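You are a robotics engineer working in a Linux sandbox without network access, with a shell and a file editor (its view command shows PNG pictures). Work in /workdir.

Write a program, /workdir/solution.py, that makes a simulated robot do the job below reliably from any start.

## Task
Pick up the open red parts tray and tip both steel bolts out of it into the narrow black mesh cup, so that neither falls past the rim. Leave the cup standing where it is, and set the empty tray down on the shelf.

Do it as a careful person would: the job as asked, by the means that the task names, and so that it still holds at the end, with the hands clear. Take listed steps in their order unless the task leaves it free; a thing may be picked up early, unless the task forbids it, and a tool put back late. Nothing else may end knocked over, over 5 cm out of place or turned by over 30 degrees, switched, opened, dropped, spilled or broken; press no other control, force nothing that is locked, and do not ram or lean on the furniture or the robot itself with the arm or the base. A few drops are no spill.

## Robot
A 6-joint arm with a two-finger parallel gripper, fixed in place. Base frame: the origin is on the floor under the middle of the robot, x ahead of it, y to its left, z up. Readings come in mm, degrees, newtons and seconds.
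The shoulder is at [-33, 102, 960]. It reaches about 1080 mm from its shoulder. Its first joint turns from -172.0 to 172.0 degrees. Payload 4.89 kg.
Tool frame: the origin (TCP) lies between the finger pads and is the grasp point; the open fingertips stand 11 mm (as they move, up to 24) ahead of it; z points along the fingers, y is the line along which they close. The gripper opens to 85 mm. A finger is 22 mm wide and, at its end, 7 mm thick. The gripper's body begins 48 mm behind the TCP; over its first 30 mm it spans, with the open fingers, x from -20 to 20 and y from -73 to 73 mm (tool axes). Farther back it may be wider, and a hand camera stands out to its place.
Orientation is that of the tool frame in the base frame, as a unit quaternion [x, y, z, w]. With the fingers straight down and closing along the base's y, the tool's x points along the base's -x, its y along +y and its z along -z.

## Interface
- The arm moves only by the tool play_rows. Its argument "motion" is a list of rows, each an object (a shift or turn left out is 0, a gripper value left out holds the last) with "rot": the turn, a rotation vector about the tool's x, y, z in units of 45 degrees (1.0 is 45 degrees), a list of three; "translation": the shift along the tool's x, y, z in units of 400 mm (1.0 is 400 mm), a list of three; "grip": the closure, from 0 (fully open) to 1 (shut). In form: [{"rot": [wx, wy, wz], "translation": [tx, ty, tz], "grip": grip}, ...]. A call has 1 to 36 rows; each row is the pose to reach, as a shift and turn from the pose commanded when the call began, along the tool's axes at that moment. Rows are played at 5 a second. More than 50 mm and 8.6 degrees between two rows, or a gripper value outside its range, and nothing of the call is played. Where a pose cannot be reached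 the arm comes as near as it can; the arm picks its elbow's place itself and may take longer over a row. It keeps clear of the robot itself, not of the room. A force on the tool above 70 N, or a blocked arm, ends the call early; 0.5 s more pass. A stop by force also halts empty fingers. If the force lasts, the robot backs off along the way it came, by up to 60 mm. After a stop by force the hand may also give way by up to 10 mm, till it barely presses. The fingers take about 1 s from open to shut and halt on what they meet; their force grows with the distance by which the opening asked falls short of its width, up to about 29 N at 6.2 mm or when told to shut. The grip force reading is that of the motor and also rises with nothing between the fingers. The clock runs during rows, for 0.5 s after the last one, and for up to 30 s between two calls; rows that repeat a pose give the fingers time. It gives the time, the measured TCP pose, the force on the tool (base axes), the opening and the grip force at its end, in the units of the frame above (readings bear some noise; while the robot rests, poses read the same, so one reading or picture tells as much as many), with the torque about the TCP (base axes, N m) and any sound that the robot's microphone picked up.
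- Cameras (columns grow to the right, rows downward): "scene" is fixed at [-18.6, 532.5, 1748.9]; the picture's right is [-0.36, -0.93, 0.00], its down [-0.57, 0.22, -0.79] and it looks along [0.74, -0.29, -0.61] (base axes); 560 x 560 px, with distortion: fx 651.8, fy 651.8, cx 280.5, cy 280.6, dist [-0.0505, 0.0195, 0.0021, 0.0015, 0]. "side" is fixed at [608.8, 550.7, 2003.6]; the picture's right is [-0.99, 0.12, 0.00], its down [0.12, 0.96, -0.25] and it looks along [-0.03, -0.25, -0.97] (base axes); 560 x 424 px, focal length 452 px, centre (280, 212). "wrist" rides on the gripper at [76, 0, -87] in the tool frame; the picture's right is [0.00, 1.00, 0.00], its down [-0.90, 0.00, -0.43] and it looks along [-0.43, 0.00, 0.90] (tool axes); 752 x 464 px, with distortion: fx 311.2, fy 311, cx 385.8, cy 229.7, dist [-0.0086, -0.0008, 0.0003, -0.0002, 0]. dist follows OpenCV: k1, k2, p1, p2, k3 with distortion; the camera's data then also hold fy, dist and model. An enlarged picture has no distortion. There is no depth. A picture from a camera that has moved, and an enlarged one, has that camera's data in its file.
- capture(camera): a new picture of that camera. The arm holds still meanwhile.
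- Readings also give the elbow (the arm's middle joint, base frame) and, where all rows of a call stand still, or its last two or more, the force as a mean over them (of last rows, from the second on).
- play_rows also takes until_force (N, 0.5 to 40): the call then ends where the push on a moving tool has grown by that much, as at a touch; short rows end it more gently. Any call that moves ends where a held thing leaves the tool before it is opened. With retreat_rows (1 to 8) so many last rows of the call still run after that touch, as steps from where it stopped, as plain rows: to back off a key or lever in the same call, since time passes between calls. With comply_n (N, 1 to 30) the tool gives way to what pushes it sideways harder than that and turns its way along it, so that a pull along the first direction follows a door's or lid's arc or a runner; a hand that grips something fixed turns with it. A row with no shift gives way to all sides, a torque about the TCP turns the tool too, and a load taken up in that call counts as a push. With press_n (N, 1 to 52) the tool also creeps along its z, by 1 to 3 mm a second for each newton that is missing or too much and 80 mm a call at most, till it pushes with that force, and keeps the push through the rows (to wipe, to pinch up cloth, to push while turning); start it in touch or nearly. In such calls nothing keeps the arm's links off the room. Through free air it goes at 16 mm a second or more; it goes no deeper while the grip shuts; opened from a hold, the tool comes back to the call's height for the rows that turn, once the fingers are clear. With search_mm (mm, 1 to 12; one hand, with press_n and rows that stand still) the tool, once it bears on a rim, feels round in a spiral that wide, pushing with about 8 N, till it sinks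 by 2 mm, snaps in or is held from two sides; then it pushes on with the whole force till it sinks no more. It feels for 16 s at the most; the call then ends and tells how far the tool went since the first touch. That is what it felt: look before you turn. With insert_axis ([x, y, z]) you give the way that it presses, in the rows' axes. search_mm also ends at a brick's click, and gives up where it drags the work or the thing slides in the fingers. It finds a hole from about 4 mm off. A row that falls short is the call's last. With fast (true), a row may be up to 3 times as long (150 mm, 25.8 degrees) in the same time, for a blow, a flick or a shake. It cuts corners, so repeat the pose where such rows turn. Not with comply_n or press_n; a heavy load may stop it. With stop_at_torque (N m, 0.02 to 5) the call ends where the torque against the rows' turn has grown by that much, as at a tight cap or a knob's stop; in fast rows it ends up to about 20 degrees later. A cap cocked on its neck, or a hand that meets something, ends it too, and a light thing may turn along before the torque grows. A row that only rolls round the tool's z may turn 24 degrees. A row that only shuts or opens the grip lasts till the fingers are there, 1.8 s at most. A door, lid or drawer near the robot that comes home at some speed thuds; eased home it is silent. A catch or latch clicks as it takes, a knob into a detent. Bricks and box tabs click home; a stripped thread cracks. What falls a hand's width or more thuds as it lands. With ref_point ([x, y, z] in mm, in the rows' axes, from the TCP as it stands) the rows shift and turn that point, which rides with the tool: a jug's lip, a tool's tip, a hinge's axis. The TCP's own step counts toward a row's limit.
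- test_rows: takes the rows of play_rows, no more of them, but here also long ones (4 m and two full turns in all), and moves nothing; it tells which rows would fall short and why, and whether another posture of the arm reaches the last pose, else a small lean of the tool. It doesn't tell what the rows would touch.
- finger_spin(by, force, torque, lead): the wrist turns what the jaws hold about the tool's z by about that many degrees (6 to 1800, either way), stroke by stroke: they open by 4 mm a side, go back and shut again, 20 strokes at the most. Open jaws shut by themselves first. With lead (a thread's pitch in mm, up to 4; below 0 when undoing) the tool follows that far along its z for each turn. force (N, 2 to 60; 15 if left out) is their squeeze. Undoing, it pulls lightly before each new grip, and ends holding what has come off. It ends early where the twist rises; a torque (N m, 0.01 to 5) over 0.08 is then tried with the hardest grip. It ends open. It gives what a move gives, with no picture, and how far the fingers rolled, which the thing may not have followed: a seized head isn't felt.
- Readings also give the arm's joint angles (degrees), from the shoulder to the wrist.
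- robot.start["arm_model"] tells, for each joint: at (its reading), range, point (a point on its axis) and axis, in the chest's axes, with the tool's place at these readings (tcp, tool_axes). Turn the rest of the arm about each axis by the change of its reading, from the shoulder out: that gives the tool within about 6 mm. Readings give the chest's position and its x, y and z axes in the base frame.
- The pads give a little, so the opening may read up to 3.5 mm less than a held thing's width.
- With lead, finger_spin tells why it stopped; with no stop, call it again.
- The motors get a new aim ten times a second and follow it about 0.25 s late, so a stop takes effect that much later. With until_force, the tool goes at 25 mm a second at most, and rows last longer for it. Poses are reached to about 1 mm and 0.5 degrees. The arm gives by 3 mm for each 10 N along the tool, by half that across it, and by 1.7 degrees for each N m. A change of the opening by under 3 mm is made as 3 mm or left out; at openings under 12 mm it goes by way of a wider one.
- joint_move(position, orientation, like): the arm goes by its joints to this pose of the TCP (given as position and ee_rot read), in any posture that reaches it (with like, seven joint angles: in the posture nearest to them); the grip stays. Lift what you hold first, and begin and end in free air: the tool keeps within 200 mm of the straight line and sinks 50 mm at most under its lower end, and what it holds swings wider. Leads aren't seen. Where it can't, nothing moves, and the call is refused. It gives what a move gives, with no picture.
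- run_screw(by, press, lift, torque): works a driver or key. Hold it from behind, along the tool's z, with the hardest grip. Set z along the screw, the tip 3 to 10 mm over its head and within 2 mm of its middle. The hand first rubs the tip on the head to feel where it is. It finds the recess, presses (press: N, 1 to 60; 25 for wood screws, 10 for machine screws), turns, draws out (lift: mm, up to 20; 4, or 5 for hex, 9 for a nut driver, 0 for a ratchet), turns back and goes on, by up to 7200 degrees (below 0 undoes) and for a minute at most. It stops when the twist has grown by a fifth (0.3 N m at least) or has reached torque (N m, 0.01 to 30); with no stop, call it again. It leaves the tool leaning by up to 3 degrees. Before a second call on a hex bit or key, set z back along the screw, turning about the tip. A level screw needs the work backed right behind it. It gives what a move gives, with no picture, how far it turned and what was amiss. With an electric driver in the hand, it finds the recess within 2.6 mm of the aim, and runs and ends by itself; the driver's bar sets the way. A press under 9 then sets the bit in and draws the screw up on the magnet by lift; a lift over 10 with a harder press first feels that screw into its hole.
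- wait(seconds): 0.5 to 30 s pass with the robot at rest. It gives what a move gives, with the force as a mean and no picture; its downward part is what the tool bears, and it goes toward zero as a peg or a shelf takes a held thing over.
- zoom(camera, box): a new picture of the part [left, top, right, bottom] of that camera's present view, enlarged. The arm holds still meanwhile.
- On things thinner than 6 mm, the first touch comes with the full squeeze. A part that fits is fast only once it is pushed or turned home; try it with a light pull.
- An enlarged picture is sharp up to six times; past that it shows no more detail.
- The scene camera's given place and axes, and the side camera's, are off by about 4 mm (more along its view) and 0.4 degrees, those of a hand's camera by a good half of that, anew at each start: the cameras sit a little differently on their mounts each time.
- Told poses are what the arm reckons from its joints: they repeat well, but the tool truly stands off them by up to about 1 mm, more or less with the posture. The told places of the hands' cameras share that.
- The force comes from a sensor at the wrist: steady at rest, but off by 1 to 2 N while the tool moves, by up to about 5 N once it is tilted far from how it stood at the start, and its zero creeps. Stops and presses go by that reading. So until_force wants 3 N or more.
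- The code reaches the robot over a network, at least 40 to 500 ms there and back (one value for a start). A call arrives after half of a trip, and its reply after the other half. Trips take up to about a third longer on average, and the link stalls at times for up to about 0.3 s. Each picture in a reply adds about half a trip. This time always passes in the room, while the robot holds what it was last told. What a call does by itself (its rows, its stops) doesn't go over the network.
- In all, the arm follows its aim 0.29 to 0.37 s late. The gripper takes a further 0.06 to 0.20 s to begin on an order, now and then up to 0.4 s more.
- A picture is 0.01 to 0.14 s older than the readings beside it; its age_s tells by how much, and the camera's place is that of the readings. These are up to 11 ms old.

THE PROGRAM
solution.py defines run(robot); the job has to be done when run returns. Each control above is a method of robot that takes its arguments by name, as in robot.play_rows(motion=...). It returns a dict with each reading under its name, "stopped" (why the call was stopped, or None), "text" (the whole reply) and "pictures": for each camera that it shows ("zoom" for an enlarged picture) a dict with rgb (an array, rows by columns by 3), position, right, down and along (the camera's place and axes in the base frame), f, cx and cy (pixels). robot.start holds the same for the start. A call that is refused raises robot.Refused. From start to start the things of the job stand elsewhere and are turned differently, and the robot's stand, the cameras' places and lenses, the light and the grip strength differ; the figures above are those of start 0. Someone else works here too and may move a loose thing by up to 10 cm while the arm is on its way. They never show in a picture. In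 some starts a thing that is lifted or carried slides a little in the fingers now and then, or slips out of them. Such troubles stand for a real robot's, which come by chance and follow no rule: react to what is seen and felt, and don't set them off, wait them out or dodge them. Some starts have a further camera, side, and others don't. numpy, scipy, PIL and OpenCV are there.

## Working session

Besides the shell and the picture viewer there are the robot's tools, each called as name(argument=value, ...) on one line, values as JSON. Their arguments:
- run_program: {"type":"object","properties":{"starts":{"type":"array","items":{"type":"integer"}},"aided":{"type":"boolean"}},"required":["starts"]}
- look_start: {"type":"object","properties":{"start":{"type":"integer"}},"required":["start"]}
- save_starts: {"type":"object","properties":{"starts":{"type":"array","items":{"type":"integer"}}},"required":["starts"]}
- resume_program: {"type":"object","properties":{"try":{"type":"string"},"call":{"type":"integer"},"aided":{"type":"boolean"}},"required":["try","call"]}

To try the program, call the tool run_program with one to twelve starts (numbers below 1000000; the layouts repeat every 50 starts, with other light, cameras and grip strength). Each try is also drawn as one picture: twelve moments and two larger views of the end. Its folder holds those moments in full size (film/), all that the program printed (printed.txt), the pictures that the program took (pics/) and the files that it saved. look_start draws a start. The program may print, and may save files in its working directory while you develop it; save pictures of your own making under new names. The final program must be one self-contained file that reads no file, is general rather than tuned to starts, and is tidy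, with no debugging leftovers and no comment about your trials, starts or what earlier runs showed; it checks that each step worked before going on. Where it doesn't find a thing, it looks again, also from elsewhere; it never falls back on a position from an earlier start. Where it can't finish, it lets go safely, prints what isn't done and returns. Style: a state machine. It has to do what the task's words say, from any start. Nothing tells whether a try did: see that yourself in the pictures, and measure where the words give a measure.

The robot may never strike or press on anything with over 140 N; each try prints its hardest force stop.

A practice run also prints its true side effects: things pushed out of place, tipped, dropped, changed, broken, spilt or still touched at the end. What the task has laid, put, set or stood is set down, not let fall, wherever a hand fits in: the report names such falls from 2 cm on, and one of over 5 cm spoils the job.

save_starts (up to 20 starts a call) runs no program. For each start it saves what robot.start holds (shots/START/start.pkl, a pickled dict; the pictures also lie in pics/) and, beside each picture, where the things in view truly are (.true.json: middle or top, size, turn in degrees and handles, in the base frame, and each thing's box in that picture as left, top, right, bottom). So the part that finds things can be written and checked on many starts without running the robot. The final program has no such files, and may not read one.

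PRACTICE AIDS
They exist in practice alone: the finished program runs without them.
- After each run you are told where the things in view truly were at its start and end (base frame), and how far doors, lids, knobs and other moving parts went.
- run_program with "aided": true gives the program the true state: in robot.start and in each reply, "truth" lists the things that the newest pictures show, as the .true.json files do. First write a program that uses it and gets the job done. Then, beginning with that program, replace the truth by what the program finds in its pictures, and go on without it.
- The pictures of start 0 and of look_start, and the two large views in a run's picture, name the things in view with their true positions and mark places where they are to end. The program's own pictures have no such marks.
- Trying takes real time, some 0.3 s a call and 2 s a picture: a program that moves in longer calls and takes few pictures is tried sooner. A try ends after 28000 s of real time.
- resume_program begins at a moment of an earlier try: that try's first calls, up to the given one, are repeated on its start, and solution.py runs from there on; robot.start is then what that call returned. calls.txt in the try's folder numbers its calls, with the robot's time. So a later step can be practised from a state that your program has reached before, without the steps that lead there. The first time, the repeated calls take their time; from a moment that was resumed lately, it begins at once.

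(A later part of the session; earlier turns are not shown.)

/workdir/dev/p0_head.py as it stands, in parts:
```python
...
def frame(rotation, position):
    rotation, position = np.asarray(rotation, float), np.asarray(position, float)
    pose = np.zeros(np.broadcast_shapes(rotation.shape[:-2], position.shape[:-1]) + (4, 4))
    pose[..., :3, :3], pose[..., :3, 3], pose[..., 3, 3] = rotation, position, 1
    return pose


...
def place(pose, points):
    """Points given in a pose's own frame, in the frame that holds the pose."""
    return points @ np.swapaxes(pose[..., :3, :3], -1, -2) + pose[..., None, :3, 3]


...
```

run_program(starts=[2,3,4,5,6,7,8,9,10,12], aided=true)

```text
start 2: the program ran to its end; ended at 90 s after 43 calls; force stops 0; side effects: none; picture: runs/009_start2/film.png
truly, at the start (base frame, mm): red parts tray middle [628.0, 369.0, 944.0], turned 7.0 degrees; pen pot middle [827.0, 183.0, 967.0], turned 137.0 degrees; medium hex bolt middle [628.0, 371.0, 929.0], turned 4.0 degrees; short hex bolt middle [661.0, 368.0, 929.0], turned -180.0 degrees
truly, at the end (base frame, mm): red parts tray middle [628.0, 370.0, 944.0], turned 7.0 degrees; pen pot middle [824.0, 184.0, 967.0], turned 135.0 degrees; medium hex bolt middle [810.0, 184.0, 929.0], turned 149.0 degrees; short hex bolt middle [831.0, 170.0, 929.0], turned -65.0 degrees; pliers middle [1006.0, 157.0, 926.0], turned -45.0 degrees; tape measure middle [1060.0, 0.0, 951.0], turned -45.0 degrees; hand wheel middle [559.0, 219.0, 835.0], turned to 0.0 degrees (shut 0.0, open 360.0)
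truly, parts that move: hand wheel turns from 0 (shut) to 360 (open) degrees: 0 at the start, 0 to 0 on the way, 0 at the end; bit case snap lid turns from 0 (shut) to 100 (open) degrees: -0 at the start, -0 to -0 on the way, -0 at the end
-4.500e+01  1.000e+00] [ 1.06e+03  0.00e+00  9.51e+02 -4.50e+01  1.00e+00] tcp [ 904.  161. 1133.]
  MOVED tape measure 54.6 [ 1.06e+03  0.00e+00  9.51e+02 -4.50e+01  1.00e+00] [ 1.152e+03 -9.200e+01  9.510e+02 -4.500e+01  1.000e+00] tcp [ 904.  161. 1133.]
  MOVED tape measure 55.8 [ 1.152e+03 -9.200e+01  9.510e+02 -4.500e+01  1.000e+00] [ 1.06e+03  0.00e+00  9.51e+02 -4.50e+01  1.00e+00] tcp [ 912.  154. 1126.]
  MOVED tape measure 55.8 [ 1.06e+03  0.00e+00  9.51e+02 -4.50e+01  1.00e+00] [ 1.152e+03 -9.200e+01  9.510e+02 -4.500e+01  1.000e+00] tcp [ 912.  154. 1126.]
  MOVED tape measure 55.8 [ 1.152e+03 -9.200e+01  9.510e+02 -4.500e+01  1.000e+00] [ 1.06e+03  0.00e+00  9.51e+02 -4.50e+01  1.00e+00] tcp [ 912.  154. 1126.]
  MOVED tape measure 55.8 [ 1.06e+03  0.00e+00  9.51e+02 -4.50e+01  1.00e+00] [ 1.152e+03 -9.200e+01  9.510e+02 -4.500e+01  1.000e+00] tcp [ 912.  154. 1126.]
  MOVED tape measure 55.8 [ 1.152e+03 -9.200e+01  9.510e+02 -4.500e+01  1.000e+00] [ 1.06e+03  0.00e+00  9.51e+02 -4.50e+01  1.00e+00] tcp [ 912.  154. 1126.]
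  MOVED tape measure 55.8 [ 1.06e+03  0.00e+00  9.51e+02 -4.50e+01  1.00e+00] [ 1.152e+03 -9.200e+01  9.510e+02 -4.500e+01  1.000e+00] tcp [ 912.  154. 1126.]
  MOVED tape measure 59.3 [ 1.152e+03 -9.200e+01  9.510e+02 -4.500e+01  1.000e+00] [ 1.06e+03  0.00e+00  9.51e+02 -4.50e+01  1.00e+00] tcp [ 894.  185. 1128.]
  MOVED tape measure 59.3 [ 1.06e+03  0.00e+00  9.51e+02 -4.50e+01  1.00e+00] [ 1.152e+03 -9.200e+01  9.510e+02 -4.500e+01  1.000e+00] tcp [ 894.  185. 1128.]
  MOVED tape measure 59.3 [ 1.152e+03 -9.200e+01  9.510e+02 -4.500e+01  1.000e+00] [ 1.06e+03  0.00e+00  9.51e+02 -4.50e+01  1.00e+00] tcp [ 894.  185. 1128.]
  MOVED tape measure 59.3 [ 1.06e+03  0.00e+00  9.51e+02 -4.50e+01  1.00e+00] [ 1.152e+03 -9.200e+01  9.510e+02 -4.500e+01  1.000e+00] tcp [ 894.  185. 1128.]
  MOVED pen pot 64.2 [827. 183. 967. 137.   0.] [824. 184. 967. 135.   0.] tcp [ 857.  250. 1093.]
  MOVED tape measure 64.2 [ 1.152e+03 -9.200e+01  9.510e+02 -4.500e+01  1.000e+00] [ 1.06e+03  0.00e+00  9.51e+02 -4.50e+01  1.00e+00] tcp [ 857.  250. 1093.]
  MOVED tape measure 67.5 [ 1.06e+03  0.00e+00  9.51e+02 -4.50e+01  1.00e+00] [ 1.152e+03 -9.200e+01  9.510e+02 -4.500e+01  1.000e+00] tcp [ 911.  154. 1127.]
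STOP stopped in row 5: the force on the tool changed by as much as was aske
  MOVED tape measure 89.8 [ 1.152e+03 -9.200e+01  9.510e+02 -4.500e+01  1.000e+00] [ 1.06e+03  0.00e+00  9.51e+02 -4.50e+01  1.00e+00] tcp [ 758.  119. 1226.]

start 3: the program ran to its end; ended at 110 s after 44 calls; force stops 0; side effects: none; picture: runs/009_start3/film.png
truly, at the start (base frame, mm): red parts tray middle [679.0, 444.0, 944.0], turned 161.0 degrees; pen pot middle [737.0, 294.0, 967.0], turned 110.0 degrees; medium hex bolt middle [678.0, 443.0, 929.0], turned 158.0 degrees; short hex bolt middle [649.0, 460.0, 929.0], turned -25.0 degrees
truly, at the end (base frame, mm): red parts tray middle [680.0, 444.0, 944.0], turned 161.0 degrees; pen pot middle [737.0, 294.0, 967.0], turned 109.0 degrees; medium hex bolt middle [727.0, 302.0, 937.0], turned 166.0 degrees; short hex bolt middle [737.0, 309.0, 929.0], turned -115.0 degrees; hand wheel middle [594.0, 255.0, 835.0], turned to 0.0 degrees (shut 0.0, open 360.0); rivet set box middle [637.0, 643.0, 1018.0], turned -45.0 degrees; pliers middle [1042.0, 192.0, 926.0], turned -45.0 degrees
truly, parts that move: bit case snap lid turns from 0 (shut) to 100 (open) degrees: -0 at the start, -0 to -0 on the way, -0 at the end; hand wheel turns from 0 (shut) to 360 (open) degrees: 0 at the start, 0 to 0 on the way, 0 at the end
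plan 0.9 Corner(end=-1, side=-1) 260.0 [ 0.   41.15 49.  ] [-0.5   0.   -0.87] 0.5
  in hand lift 53.4 [-10.7 -41.6  19.4] 3.2 [666. 405. 992.]
STOP stopped in row 4: the force on the tool changed by as much as was aske

start 4: the program ran to its end; ended at 91 s after 43 calls; force stops 0; side effects: none; picture: runs/009_start4/film.png
truly, at the start (base frame, mm): red parts tray middle [660.0, 402.0, 944.0], turned -86.0 degrees; pen pot middle [968.0, 154.0, 967.0], turned 48.0 degrees; medium hex bolt middle [662.0, 402.0, 929.0], turned -89.0 degrees; short hex bolt middle [657.0, 368.0, 929.0], turned 87.0 degrees
truly, at the end (base frame, mm): red parts tray middle [660.0, 402.0, 944.0], turned -86.0 degrees; pen pot middle [964.0, 159.0, 967.0], turned 52.0 degrees; medium hex bolt middle [967.0, 144.0, 936.0], turned 126.0 degrees; short hex bolt middle [960.0, 164.0, 929.0], turned -10.0 degrees
truly, parts that move: hand wheel turns from 0 (shut) to 360 (open) degrees: 0 at the start, 0 to 0 on the way, 0 at the end; bit case snap lid turns from 0 (shut) to 100 (open) degrees: -0 at the start, -0 to -0 on the way, -0 at the end
plan 0.3 Corner(end=-1, side=-1) 120.0 [ 0.   41.15 49.  ] [-0.77  0.   -0.64] 0.77
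  in hand lift 41.1 [-17.7 -41.   14. ] 3.1 [701. 405. 992.]
  MOVED tape measure 52.9 [ 1.131e+03  0.000e+00  9.510e+02 -4.500e+01  1.000e+00] [ 1.223e+03 -9.200e+01  9.510e+02 -4.500e+01  1.000e+00] tcp [ 940.  169. 1123.]
  MOVED tape measure 54.7 [ 1.223e+03 -9.200e+01  9.510e+02 -4.500e+01  1.000e+00] [ 1.131e+03  0.000e+00  9.510e+02 -4.500e+01  1.000e+00] tcp [ 990.  126. 1138.]
  MOVED tape measure 54.7 [ 1.131e+03  0.000e+00  9.510e+02 -4.500e+01  1.000e+00] [ 1.223e+03 -9.200e+01  9.510e+02 -4.500e+01  1.000e+00] tcp [ 990.  126. 1138.]
  MOVED tape measure 55.8 [ 1.223e+03 -9.200e+01  9.510e+02 -4.500e+01  1.000e+00] [ 1.131e+03  0.000e+00  9.510e+02 -4.500e+01  1.000e+00] tcp [1001.  118. 1140.]
  MOVED tape measure 55.8 [ 1.131e+03  0.000e+00  9.510e+02 -4.500e+01  1.000e+00] [ 1.223e+03 -9.200e+01  9.510e+02 -4.500e+01  1.000e+00] tcp [1001.  118. 1140.]
  MOVED tape measure 55.8 [ 1.223e+03 -9.200e+01  9.510e+02 -4.500e+01  1.000e+00] [ 1.131e+03  0.000e+00  9.510e+02 -4.500e+01  1.000e+00] tcp [1001.  118. 1140.]
  MOVED tape measure 55.8 [ 1.131e+03  0.000e+00  9.510e+02 -4.500e+01  1.000e+00] [ 1.223e+03 -9.200e+01  9.510e+02 -4.500e+01  1.000e+00] tcp [1001.  118. 1140.]
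  MOVED pen pot 64.0 [968. 154. 967.  48.   0.] [964. 159. 967.  52.   0.] tcp [ 948.  209. 1086.]
  MOVED tape measure 64.0 [ 1.223e+03 -9.200e+01  9.510e+02 -4.500e+01  1.000e+00] [ 1.131e+03  0.000e+00  9.510e+02 -4.500e+01  1.000e+00] tcp [ 948.  209. 1086.]
  MOVED tape measure 64.0 [ 1.131e+03  0.000e+00  9.510e+02 -4.500e+01  1.000e+00] [ 1.223e+03 -9.200e+01  9.510e+02 -4.500e+01  1.000e+00] tcp [ 948.  209. 1086.]
  MOVED tape measure 67.0 [ 1.223e+03 -9.200e+01  9.510e+02 -4.500e+01  1.000e+00] [ 1.131e+03  0.000e+00  9.510e+02 -4.500e+01  1.000e+00] tcp [ 997.  124. 1144.]
  MOVED tape measure 67.0 [ 1.131e+03  0.000e+00  9.510e+02 -4.500e+01  1.000e+00] [ 1.223e+03 -9.200e+01  9.510e+02 -4.500e+01  1.000e+00] tcp [ 997.  124. 1144.]
STOP stopped in row 5: the force on the tool changed by as much as was aske

start 5: the program ran to its end; ended at 90 s after 42 calls; force stops 0; side effects: none; picture: runs/009_start5/film.png
truly, at the start (base frame, mm): red parts tray middle [565.0, 491.0, 944.0], turned -136.0 degrees; pen pot middle [660.0, 342.0, 967.0], turned -167.0 degrees; medium hex bolt middle [566.0, 490.0, 929.0], turned -139.0 degrees; short hex bolt middle [538.0, 472.0, 929.0], turned 37.0 degrees
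truly, at the end (base frame, mm): red parts tray middle [565.0, 490.0, 944.0], turned -136.0 degrees; pen pot middle [669.0, 348.0, 967.0], turned -161.0 degrees; medium hex bolt middle [676.0, 351.0, 937.0], turned 98.0 degrees; short hex bolt middle [661.0, 351.0, 930.0], turned 36.0 degrees; rivet set box middle [566.0, 643.0, 1018.0], turned -45.0 degrees; hand wheel middle [523.0, 255.0, 835.0], turned to 0.0 degrees (shut 0.0, open 360.0); pliers middle [971.0, 192.0, 926.0], turned -45.0 degrees; bit case snap lid middle [459.0, 650.0, 969.0], turned to -0.0 degrees (shut 0.0, open 100.0)
truly, parts that move: bit case snap lid turns from 0 (shut) to 100 (open) degrees: -0 at the start, -0 to -0 on the way, -0 at the end; hand wheel turns from 0 (shut) to 360 (open) degrees: 0 at the start, 0 to 0 on the way, 0 at the end
plan 0.2 Corner(end=-1, side=1) 290.0 [56.25 12.   49.  ] [ 0.    0.5  -0.87] 0.5
  in hand lift 47.0 [-21.6 -56.8  14.6] 3.2 [533. 443. 992.]
  MOVED pen pot 66.8 [ 660.  342.  967. -167.    0.] [ 669.  348.  967. -161.    0.] tcp [ 619.  282. 1093.]
STOP stopped in row 5: the force on the tool changed by as much as was aske

start 6: the program ran to its end; ended at 95 s after 45 calls; force stops 0; side effects: none; picture: runs/009_start6/film.png
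truly, at the start (base frame, mm): red parts tray middle [660.0, 412.0, 944.0], turned 178.0 degrees; pen pot middle [969.0, 294.0, 967.0], turned -85.0 degrees; medium hex bolt middle [660.0, 411.0, 929.0], turned 175.0 degrees; short hex bolt middle [627.0, 418.0, 929.0], turned -8.0 degrees
truly, at the end (base frame, mm): red parts tray middle [660.0, 413.0, 944.0], turned 178.0 degrees; pen pot middle [969.0, 294.0, 967.0], turned -84.0 degrees; medium hex bolt middle [978.0, 276.0, 947.0], turned -60.0 degrees; short hex bolt middle [966.0, 304.0, 929.0], turned 144.0 degrees; pliers middle [1077.0, 157.0, 926.0], turned -45.0 degrees; hand wheel middle [629.0, 219.0, 835.0], turned to 0.0 degrees (shut 0.0, open 360.0)
truly, parts that move: bit case snap lid turns from 0 (shut) to 100 (open) degrees: -0 at the start, -0 to -0 on the way, -0 at the end; hand wheel turns from 0 (shut) to 360 (open) degrees: 0 at the start, 0 to 0 on the way, 0 at the end
200e+01  9.510e+02 -4.500e+01  1.000e+00] tcp [ 939.  167. 1145.]
  MOVED tape measure 57.9 [ 1.223e+03 -9.200e+01  9.510e+02 -4.500e+01  1.000e+00] [ 1.131e+03  0.000e+00  9.510e+02 -4.500e+01  1.000e+00] tcp [ 939.  167. 1145.]
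  MOVED tape measure 57.9 [ 1.131e+03  0.000e+00  9.510e+02 -4.500e+01  1.000e+00] [ 1.223e+03 -9.200e+01  9.510e+02 -4.500e+01  1.000e+00] tcp [ 939.  167. 1145.]
  MOVED tape measure 57.9 [ 1.223e+03 -9.200e+01  9.510e+02 -4.500e+01  1.000e+00] [ 1.131e+03  0.000e+00  9.510e+02 -4.500e+01  1.000e+00] tcp [ 939.  167. 1145.]
  MOVED tape measure 57.9 [ 1.131e+03  0.000e+00  9.510e+02 -4.500e+01  1.000e+00] [ 1.223e+03 -9.200e+01  9.510e+02 -4.500e+01  1.000e+00] tcp [ 939.  167. 1145.]
  MOVED tape measure 62.0 [ 1.223e+03 -9.200e+01  9.510e+02 -4.500e+01  1.000e+00] [ 1.131e+03  0.000e+00  9.510e+02 -4.500e+01  1.000e+00] tcp [1000.  240. 1134.]
  MOVED tape measure 62.0 [ 1.131e+03  0.000e+00  9.510e+02 -4.500e+01  1.000e+00] [ 1.223e+03 -9.200e+01  9.510e+02 -4.500e+01  1.000e+00] tcp [1000.  240. 1134.]
  MOVED tape measure 62.0 [ 1.223e+03 -9.200e+01  9.510e+02 -4.500e+01  1.000e+00] [ 1.131e+03  0.000e+00  9.510e+02 -4.500e+01  1.000e+00] tcp [1000.  240. 1134.]
  MOVED tape measure 62.0 [ 1.131e+03  0.000e+00  9.510e+02 -4.500e+01  1.000e+00] [ 1.223e+03 -9.200e+01  9.510e+02 -4.500e+01  1.000e+00] tcp [1000.  240. 1134.]
  MOVED tape measure 66.5 [ 1.223e+03 -9.200e+01  9.510e+02 -4.500e+01  1.000e+00] [ 1.131e+03  0.000e+00  9.510e+02 -4.500e+01  1.000e+00] tcp [ 946.  214. 1091.]
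  MOVED tape measure 66.5 [ 1.131e+03  0.000e+00  9.510e+02 -4.500e+01  1.000e+00] [ 1.223e+03 -9.200e+01  9.510e+02 -4.500e+01  1.000e+00] tcp [ 946.  214. 1091.]
  extra 66.5 {'heard': 'thud'}
  MOVED tape measure 66.5 [ 1.223e+03 -9.200e+01  9.510e+02 -4.500e+01  1.000e+00] [ 1.131e+03  0.000e+00  9.510e+02 -4.500e+01  1.000e+00] tcp [ 946.  214. 1091.]
  MOVED tape measure 66.5 [ 1.131e+03  0.000e+00  9.510e+02 -4.500e+01  1.000e+00] [ 1.223e+03 -9.200e+01  9.510e+02 -4.500e+01  1.000e+00] tcp [ 946.  214. 1091.]
  extra 66.5 {'heard': 'thud'}
  MOVED tape measure 69.8 [ 1.223e+03 -9.200e+01  9.510e+02 -4.500e+01  1.000e+00] [ 1.131e+03  0.000e+00  9.510e+02 -4.500e+01  1.000e+00] tcp [ 954.  183. 1150.]
  MOVED tape measure 69.8 [ 1.131e+03  0.000e+00  9.510e+02 -4.500e+01  1.000e+00] [ 1.223e+03 -9.200e+01  9.510e+02 -4.500e+01  1.000e+00] tcp [ 954.  183. 1150.]
STOP stopped in row 5: the force on the tool changed by as much as was aske

start 7: the program ran to its end; ended at 54 s after 28 calls; force stops 0; side effects: none; picture: runs/009_start7/film.png
truly, at the start (base frame, mm): red parts tray middle [700.0, 417.0, 944.0], turned -134.0 degrees; pen pot middle [834.0, 321.0, 967.0], turned -147.0 degrees; medium hex bolt middle [701.0, 416.0, 929.0], turned -137.0 degrees; short hex bolt middle [673.0, 397.0, 929.0], turned 39.0 degrees
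truly, at the end (base frame, mm): red parts tray middle [701.0, 420.0, 944.0], turned -133.0 degrees; pen pot middle [834.0, 321.0, 967.0], turned -147.0 degrees; medium hex bolt middle [703.0, 419.0, 929.0], turned -136.0 degrees; short hex bolt middle [678.0, 397.0, 929.0], turned 40.0 degrees; hand wheel middle [594.0, 255.0, 835.0], turned to 0.0 degrees (shut 0.0, open 360.0); pliers middle [1042.0, 192.0, 926.0], turned -45.0 degrees
truly, parts that move: bit case snap lid turns from 0 (shut) to 100 (open) degrees: -0 at the start, -0 to -0 on the way, -0 at the end; hand wheel turns from 0 (shut) to 360 (open) degrees: 0 at the start, 0 to 0 on the way, 0 at the end
plan 0.4 Corner(end=-1, side=-1) 130.0 [ 0.   41.15 49.  ] [-0.77  0.   -0.64] 0.77
  in hand lift 38.6 [-35.3 -40.8  32.9] 2.9 [730. 388. 992.]
  in hand carry 40.2 [-66.5 -42.1  60. ] 0.0 [ 729.  388. 1033.]
STOP stopped in row 4: the held thing left the tool; the commanded pose is

start 8: the program ran to its end; ended at 78 s after 41 calls; force stops 0; side effects: none; picture: runs/009_start8/film.png
truly, at the start (base frame, mm): red parts tray middle [778.0, 434.0, 944.0], turned -37.0 degrees; pen pot middle [938.0, 304.0, 967.0], turned -176.0 degrees; medium hex bolt middle [779.0, 436.0, 929.0], turned -40.0 degrees; short hex bolt middle [801.0, 410.0, 929.0], turned 137.0 degrees
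truly, at the end (base frame, mm): red parts tray middle [779.0, 434.0, 944.0], turned -37.0 degrees; pen pot middle [925.0, 301.0, 967.0], turned -172.0 degrees; medium hex bolt middle [924.0, 305.0, 929.0], turned 93.0 degrees; short hex bolt middle [927.0, 287.0, 945.0], turned -18.0 degrees; hand wheel middle [665.0, 255.0, 835.0], turned to 0.0 degrees (shut 0.0, open 360.0)
truly, parts that move: bit case snap lid turns from 0 (shut) to 100 (open) degrees: -0 at the start, -0 to -0 on the way, -0 at the end; hand wheel turns from 0 (shut) to 360 (open) degrees: 0 at the start, 0 to 0 on the way, 0 at the end
plan 0.6 Corner(end=-1, side=1) 130.0 [56.25 12.   49.  ] [ 0.    0.77 -0.64] 0.77
  in hand lift 36.7 [-25.4 -55.6   5.9] 3.2 [830. 410. 992.]
  MOVED pen pot 54.2 [ 938.  304.  967. -176.    0.] [ 925.  301.  967. -172.    0.] tcp [ 956.  374. 1093.]
  MOVED tape measure 57.1 [ 1.166e+03  3.600e+01  9.510e+02 -4.500e+01  1.000e+00] [ 1.258e+03 -5.600e+01  9.510e+02 -4.500e+01  1.000e+00] tcp [ 994.  259. 1129.]
STOP stopped in row 5: the force on the tool changed by as much as was aske

start 9: the program ran to its end; ended at 85 s after 43 calls; force stops 0; side effects: none; picture: runs/009_start9/film.png
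truly, at the start (base frame, mm): red parts tray middle [665.0, 362.0, 944.0], turned -113.0 degrees; pen pot middle [853.0, 133.0, 967.0], turned 55.0 degrees; medium hex bolt middle [667.0, 361.0, 929.0], turned -116.0 degrees; short hex bolt middle [647.0, 333.0, 929.0], turned 60.0 degrees
truly, at the end (base frame, mm): red parts tray middle [665.0, 362.0, 944.0], turned -113.0 degrees; pen pot middle [852.0, 135.0, 967.0], turned 54.0 degrees; medium hex bolt middle [839.0, 139.0, 929.0], turned -8.0 degrees; short hex bolt middle [867.0, 148.0, 929.0], turned -158.0 degrees; pliers middle [1006.0, 157.0, 926.0], turned -45.0 degrees; tape measure middle [1060.0, 0.0, 951.0], turned -45.0 degrees
truly, parts that move: hand wheel turns from 0 (shut) to 360 (open) degrees: 0 at the start, 0 to 0 on the way, 0 at the end; bit case snap lid turns from 0 (shut) to 100 (open) degrees: -0 at the start, -0 to -0 on the way, -0 at the end
[ 1.06e+03  0.00e+00  9.51e+02 -4.50e+01  1.00e+00] tcp [ 878.   92. 1140.]
  MOVED tape measure 52.9 [ 1.06e+03  0.00e+00  9.51e+02 -4.50e+01  1.00e+00] [ 1.152e+03 -9.200e+01  9.510e+02 -4.500e+01  1.000e+00] tcp [ 878.   92. 1140.]
  MOVED tape measure 52.9 [ 1.152e+03 -9.200e+01  9.510e+02 -4.500e+01  1.000e+00] [ 1.06e+03  0.00e+00  9.51e+02 -4.50e+01  1.00e+00] tcp [ 878.   92. 1140.]
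  MOVED tape measure 52.9 [ 1.06e+03  0.00e+00  9.51e+02 -4.50e+01  1.00e+00] [ 1.152e+03 -9.200e+01  9.510e+02 -4.500e+01  1.000e+00] tcp [ 878.   92. 1140.]
  MOVED tape measure 56.2 [ 1.152e+03 -9.200e+01  9.510e+02 -4.500e+01  1.000e+00] [ 1.06e+03  0.00e+00  9.51e+02 -4.50e+01  1.00e+00] tcp [ 865.  128. 1128.]
  MOVED tape measure 56.2 [ 1.06e+03  0.00e+00  9.51e+02 -4.50e+01  1.00e+00] [ 1.152e+03 -9.200e+01  9.510e+02 -4.500e+01  1.000e+00] tcp [ 865.  128. 1128.]
  MOVED tape measure 56.2 [ 1.152e+03 -9.200e+01  9.510e+02 -4.500e+01  1.000e+00] [ 1.06e+03  0.00e+00  9.51e+02 -4.50e+01  1.00e+00] tcp [ 865.  128. 1128.]
  MOVED tape measure 56.2 [ 1.06e+03  0.00e+00  9.51e+02 -4.50e+01  1.00e+00] [ 1.152e+03 -9.200e+01  9.510e+02 -4.500e+01  1.000e+00] tcp [ 865.  128. 1128.]
  MOVED tape measure 60.6 [ 1.152e+03 -9.200e+01  9.510e+02 -4.500e+01  1.000e+00] [ 1.06e+03  0.00e+00  9.51e+02 -4.50e+01  1.00e+00] tcp [ 843.  189. 1086.]
  MOVED tape measure 60.6 [ 1.06e+03  0.00e+00  9.51e+02 -4.50e+01  1.00e+00] [ 1.152e+03 -9.200e+01  9.510e+02 -4.500e+01  1.000e+00] tcp [ 843.  189. 1086.]
  MOVED tape measure 60.6 [ 1.152e+03 -9.200e+01  9.510e+02 -4.500e+01  1.000e+00] [ 1.06e+03  0.00e+00  9.51e+02 -4.50e+01  1.00e+00] tcp [ 843.  189. 1086.]
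  MOVED tape measure 60.6 [ 1.06e+03  0.00e+00  9.51e+02 -4.50e+01  1.00e+00] [ 1.152e+03 -9.200e+01  9.510e+02 -4.500e+01  1.000e+00] tcp [ 843.  189. 1086.]
  MOVED tape measure 63.5 [ 1.152e+03 -9.200e+01  9.510e+02 -4.500e+01  1.000e+00] [ 1.06e+03  0.00e+00  9.51e+02 -4.50e+01  1.00e+00] tcp [ 875.  100. 1144.]
  MOVED tape measure 63.5 [ 1.06e+03  0.00e+00  9.51e+02 -4.50e+01  1.00e+00] [ 1.152e+03 -9.200e+01  9.510e+02 -4.500e+01  1.000e+00] tcp [ 875.  100. 1144.]
  in hand back 68.7 [-21.1 -41.   20.6] 2.9 [703. 345. 991.]
  in hand back 71.6 [-20.2 -40.8  17.6] 3.2 [702. 346. 971.]
STOP stopped in row 5: the force on the tool changed by as much as was aske
  MOVED tape measure 84.6 [ 1.152e+03 -9.200e+01  9.510e+02 -4.500e+01  1.000e+00] [ 1.06e+03  0.00e+00  9.51e+02 -4.50e+01  1.00e+00] tcp [ 759.   41. 1224.]

start 10: the program ran to its end; ended at 75 s after 42 calls; force stops 0; side effects: none; picture: runs/009_start10/film.png
truly, at the start (base frame, mm): red parts tray middle [626.0, 427.0, 944.0], turned -173.0 degrees; pen pot middle [790.0, 242.0, 967.0], turned -15.0 degrees; medium hex bolt middle [626.0, 425.0, 929.0], turned -176.0 degrees; short hex bolt middle [592.0, 428.0, 929.0], turned 0.0 degrees
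truly, at the end (base frame, mm): red parts tray middle [626.0, 429.0, 944.0], turned -173.0 degrees; pen pot middle [787.0, 244.0, 967.0], turned -13.0 degrees; medium hex bolt middle [789.0, 239.0, 929.0], turned 28.0 degrees; short hex bolt middle [783.0, 267.0, 945.0], turned -68.0 degrees; pliers middle [971.0, 192.0, 926.0], turned -45.0 degrees; tape measure middle [1025.0, 36.0, 951.0], turned -45.0 degrees; hand wheel middle [523.0, 255.0, 835.0], turned to 0.0 degrees (shut 0.0, open 360.0)
truly, parts that move: bit case snap lid turns from 0 (shut) to 100 (open) degrees: -0 at the start, -0 to -0 on the way, -0 at the end; hand wheel turns from 0 (shut) to 360 (open) degrees: 0 at the start, 0 to 0 on the way, 0 at the end
plan 0.0 Corner(end=1, side=-1) 140.0 [-56.25   2.    49.  ] [-0.   -0.77 -0.64] 0.77
  MOVED screwdriver bit 32.9 [459. 651. 926. -45.   0.] [442. 669. 926. -45.   0.] tcp [682. 431. 967.]
  in hand lift 35.7 [-17.2 -55.4  16.2] 3.1 [682. 431. 992.]
  in hand carry 44.2 [-18.3 -56.4  18.4] 3.1 [ 830.  291. 1123.]
  MOVED tape measure 47.1 [ 1.025e+03  3.600e+01  9.510e+02 -4.500e+01  1.000e+00] [ 1.117e+03 -5.600e+01  9.510e+02 -4.500e+01  1.000e+00] tcp [ 867.  254. 1145.]
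  MOVED tape measure 47.1 [ 1.117e+03 -5.600e+01  9.510e+02 -4.500e+01  1.000e+00] [ 1.025e+03  3.600e+01  9.510e+02 -4.500e+01  1.000e+00] tcp [ 867.  254. 1145.]
  MOVED tape measure 47.1 [ 1.025e+03  3.600e+01  9.510e+02 -4.500e+01  1.000e+00] [ 1.117e+03 -5.600e+01  9.510e+02 -4.500e+01  1.000e+00] tcp [ 867.  254. 1145.]
  MOVED tape measure 47.1 [ 1.117e+03 -5.600e+01  9.510e+02 -4.500e+01  1.000e+00] [ 1.025e+03  3.600e+01  9.510e+02 -4.500e+01  1.000e+00] tcp [ 867.  254. 1145.]
  MOVED tape measure 47.1 [ 1.025e+03  3.600e+01  9.510e+02 -4.500e+01  1.000e+00] [ 1.117e+03 -5.600e+01  9.510e+02 -4.500e+01  1.000e+00] tcp [ 867.  254. 1145.]
  MOVED tape measure 49.9 [ 1.117e+03 -5.600e+01  9.510e+02 -4.500e+01  1.000e+00] [ 1.025e+03  3.600e+01  9.510e+02 -4.500e+01  1.000e+00] tcp [ 835.  280. 1135.]
  MOVED pen pot 54.0 [790. 242. 967. -15.   0.] [787. 244. 967. -13.   0.] tcp [ 782.  325. 1090.]
  in hand back 56.7 [-18.2 -56.1  21. ] 3.1 [ 861.  260. 1149.]
STOP stopped in row 3: the force on the tool changed by as much as was aske

start 12: the program ran to its end; ended at 102 s after 47 calls; force stops 0; side effects: none; picture: runs/009_start12/film.png
truly, at the start (base frame, mm): red parts tray middle [738.0, 447.0, 944.0], turned 151.0 degrees; pen pot middle [879.0, 478.0, 967.0], turned -161.0 degrees; medium hex bolt middle [737.0, 446.0, 929.0], turned 148.0 degrees; short hex bolt middle [712.0, 468.0, 929.0], turned -36.0 degrees
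truly, at the end (base frame, mm): red parts tray middle [738.0, 447.0, 944.0], turned 151.0 degrees; pen pot middle [877.0, 477.0, 967.0], turned -161.0 degrees; medium hex bolt middle [885.0, 473.0, 937.0], turned 1.0 degrees; short hex bolt middle [877.0, 465.0, 930.0], turned -154.0 degrees; hand wheel middle [629.0, 290.0, 835.0], turned to 0.0 degrees (shut 0.0, open 360.0); rivet set box middle [672.0, 678.0, 1018.0], turned -45.0 degrees
truly, parts that move: bit case snap lid turns from 0 (shut) to 100 (open) degrees: -0 at the start, -0 to -0 on the way, -0 at the end; hand wheel turns from 0 (shut) to 360 (open) degrees: 0 at the start, 0 to 0 on the way, 0 at the end
plan 2.1 Corner(end=-1, side=-1) 220.0 [56.25  2.   49.  ] [-0.   -0.77 -0.64] 0.77
  in hand lift 41.6 [-17.   56.   16.2] 3.1 [688. 473. 992.]
STOP stopped in row 4: the force on the tool changed by as much as was aske
```

```bash
cd /workdir; cat > /tmp/slip.py <<'E'
import pickle,sys
exec(open('/workdir/dev/p0_head.py').read())
def pose_of(r): return frame(Rotation.from_quat(r['ee_rot']).as_matrix(), r['position'])
for run in sys.argv[1:]:
    print(run)
    for tag,cam,r in pickle.load(open(f'/workdir/runs/{run}/shots.pkl','rb')):
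        if tag in ('bottom','lift','entry','mid','end') and cam=='wrist':
            t=[t for t in r['truth'] if 'tray' in t['name']]
            if t: t=t[0]; print('  ',tag,r['t'],place(np.linalg.inv(pose_of(r)),np.array([t['centre']]))[0].round(1),t['centre'],t['yaw'],t['tilt'],r['width'],r['finger_force'],r['force'],r['torque'])
E
python3 /tmp/slip.py 009_start7 009_start9 009_start10 009_start4; grep -v tape runs/009_start{2,6,9}/printed.txt | cut -c1-170; sed -n 17,30p runs/009_start7/calls.txt | cut -c1-200; ls runs/009_start7/pics | grep png | tr '\n' ' '
```

```text
009_start7
   bottom 35.3 [-18.1 -40.5  14.8] [700.0, 417.0, 944.0] -134.0 0 22.0 0.1 [0.5, -1.5, 1.6] [0.01, 0.19, 0.19]
   lift 38.6 [-35.3 -40.8  32.9] [702.0, 418.0, 944.0] -133.0 0 2.9 11.2 [1.0, -0.7, 0.7] [0.07, 0.17, 0.17]
   entry 40.2 [-66.5 -42.1  60. ] [701.0, 420.0, 944.0] -133.0 0 0.0 31.7 [1.4, -0.5, 0.5] [0.02, 0.2, 0.14]
009_start9
   bottom 35.7 [-17.3 -41.4  15. ] [665.0, 362.0, 944.0] -113.0 0 22.0 0.0 [-0.6, 1.0, -1.9] [0.06, -0.2, -0.09]
   lift 39.0 [-17.4 -40.9  14.4] [665.0, 362.0, 970.0] -114.0 0 3.2 36.7 [-1.5, 1.8, -3.9] [0.06, -0.36, -0.24]
   entry 52.9 [-17.5 -41.8  14. ] [853.0, 82.0, 1101.0] -135.0 55 3.2 37.2 [1.6, 2.9, -6.2] [-0.34, -0.3, -0.31]
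   mid 56.2 [-17.3 -41.1  14.2] [845.0, 105.0, 1093.0] -150.0 77 3.2 37.6 [4.4, 2.7, -7.0] [-0.44, -0.22, -0.5]
   end 60.6 [-15.8 -40.8  15.9] [832.0, 147.0, 1069.0] -180.0 118 3.2 37.3 [5.1, 4.0, -8.1] [-0.65, -0.8, -0.98]
009_start10
   bottom 32.9 [-16.3 -55.8  16.7] [626.0, 427.0, 944.0] -173.0 0 22.1 0.1 [3.1, -0.8, 3.0] [-0.26, 0.19, 0.35]
   lift 35.7 [-17.2 -55.4  16.2] [627.0, 426.0, 968.0] -173.0 0 3.1 30.7 [3.0, -1.3, 2.0] [-0.25, 0.09, 0.32]
   entry 47.1 [-17.8 -56.   18.8] [840.0, 223.0, 1099.0] -156.0 53 3.1 31.5 [1.7, -1.7, -3.0] [0.34, -0.02, 0.18]
   mid 49.9 [-17.5 -55.7  18.5] [821.0, 238.0, 1092.0] -141.0 75 3.1 31.6 [1.3, -1.7, -4.4] [0.31, -0.26, 0.17]
   end 54.0 [-17.2 -55.6  18.1] [787.0, 268.0, 1070.0] -107.0 118 3.1 31.3 [2.2, -3.1, -5.0] [0.08, -0.56, 0.33]
009_start4
   bottom 37.3 [-17.9 -41.2  14.1] [660.0, 402.0, 944.0] -86.0 0 21.8 0.1 [-0.4, 1.2, 1.7] [-0.34, -0.03, -0.05]
   lift 41.1 [-17.7 -41.   14. ] [660.0, 401.0, 969.0] -86.0 0 3.1 30.4 [-0.5, 0.7, 0.0] [-0.24, -0.1, -0.07]
   entry 55.8 [-17.4 -42.6  14.8] [977.0, 104.0, 1100.0] -124.0 55 3.1 29.9 [1.3, 1.1, -2.0] [-0.11, 0.05, -0.09]
   mid 59.4 [-16.4 -42.   14.3] [964.0, 125.0, 1092.0] -140.0 77 3.1 29.9 [0.7, 1.6, -1.4] [-0.09, 0.02, -0.16]
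   end 64.0 [-15.9 -42.1  14.6] [943.0, 165.0, 1068.0] -172.0 120 3.1 30.1 [1.8, 0.6, -1.3] [0.02, -0.14, -0.11]
runs/009_start2/printed.txt:plan 0.1 Corner(end=-1, side=1) 120.0 [56.25 12.   49.  ] [ 0.    0.77 -0.64] 0.77
runs/009_start2/printed.txt:  MOVED screwdriver bit 37.6 [495. 615. 926. -45.   0.] [477. 633. 926. -45.   0.] tcp [682. 388. 967.]
runs/009_start2/printed.txt:  in hand lift 41.1 [-24.9 -56.5   5.1] 3.2 [683. 388. 991.]
runs/009_start2/printed.txt:  MOVED pen pot 64.2 [827. 183. 967. 137.   0.] [824. 184. 967. 135.   0.] tcp [ 857.  250. 1093.]
runs/009_start2/printed.txt:STOP stopped in row 5: the force on the tool changed by as much as was aske
runs/009_start6/printed.txt:plan 1.2 Corner(end=-1, side=-1) 210.0 [56.25  2.   49.  ] [-0.   -0.77 -0.64] 0.77
runs/009_start6/printed.txt:  in hand lift 40.7 [-16.5  56.3  16.6] 3.2 [604. 413. 992.]
runs/009_start6/printed.txt:  extra 66.5 {'heard': 'thud'}
runs/009_start6/printed.txt:  extra 66.5 {'heard': 'thud'}
runs/009_start6/printed.txt:STOP stopped in row 5: the force on the tool changed by as much as was aske
runs/009_start9/printed.txt:plan 0.3 Corner(end=-1, side=-1) 110.0 [ 0.   41.15 49.  ] [-0.77  0.   -0.64] 0.77
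runs/009_start9/printed.txt:  in hand lift 39.0 [-17.4 -40.9  14.4] 3.2 [703. 346. 992.]
runs/009_start9/printed.txt:  MOVED screwdriver bit 39.0 [495. 615. 926. -45.   0.] [477. 633. 926. -45.   0.] tcp [703. 346. 992.]
runs/009_start9/printed.txt:  in hand back 68.7 [-21.1 -41.   20.6] 2.9 [703. 345. 991.]
runs/009_start9/printed.txt:  in hand back 71.6 [-20.2 -40.8  17.6] 3.2 [702. 346. 971.]
runs/009_start9/printed.txt:STOP stopped in row 5: the force on the tool changed by as much as was aske
17 37.0 s play_rows
18 38.6 s play_rows
19 38.8 s capture
20 40.2 s play_rows
21 40.4 s capture
22 40.6 s capture
23 42.4 s play_rows
24 44.8 s play_rows
25 51.9 s play_rows
26 52.0 s capture
27 54.1 s play_rows
28 54.3 s capture
000_scene.png 000_side.png 000_wrist.png 002_wrist.png 005_wrist.png 007_wrist.png 010_wrist.png 014_wrist.png 018_wrist.png 021_wrist.png 024_wrist.png 026_wrist.png 028_scene.png 033_wrist.png 035_wrist.png 
```

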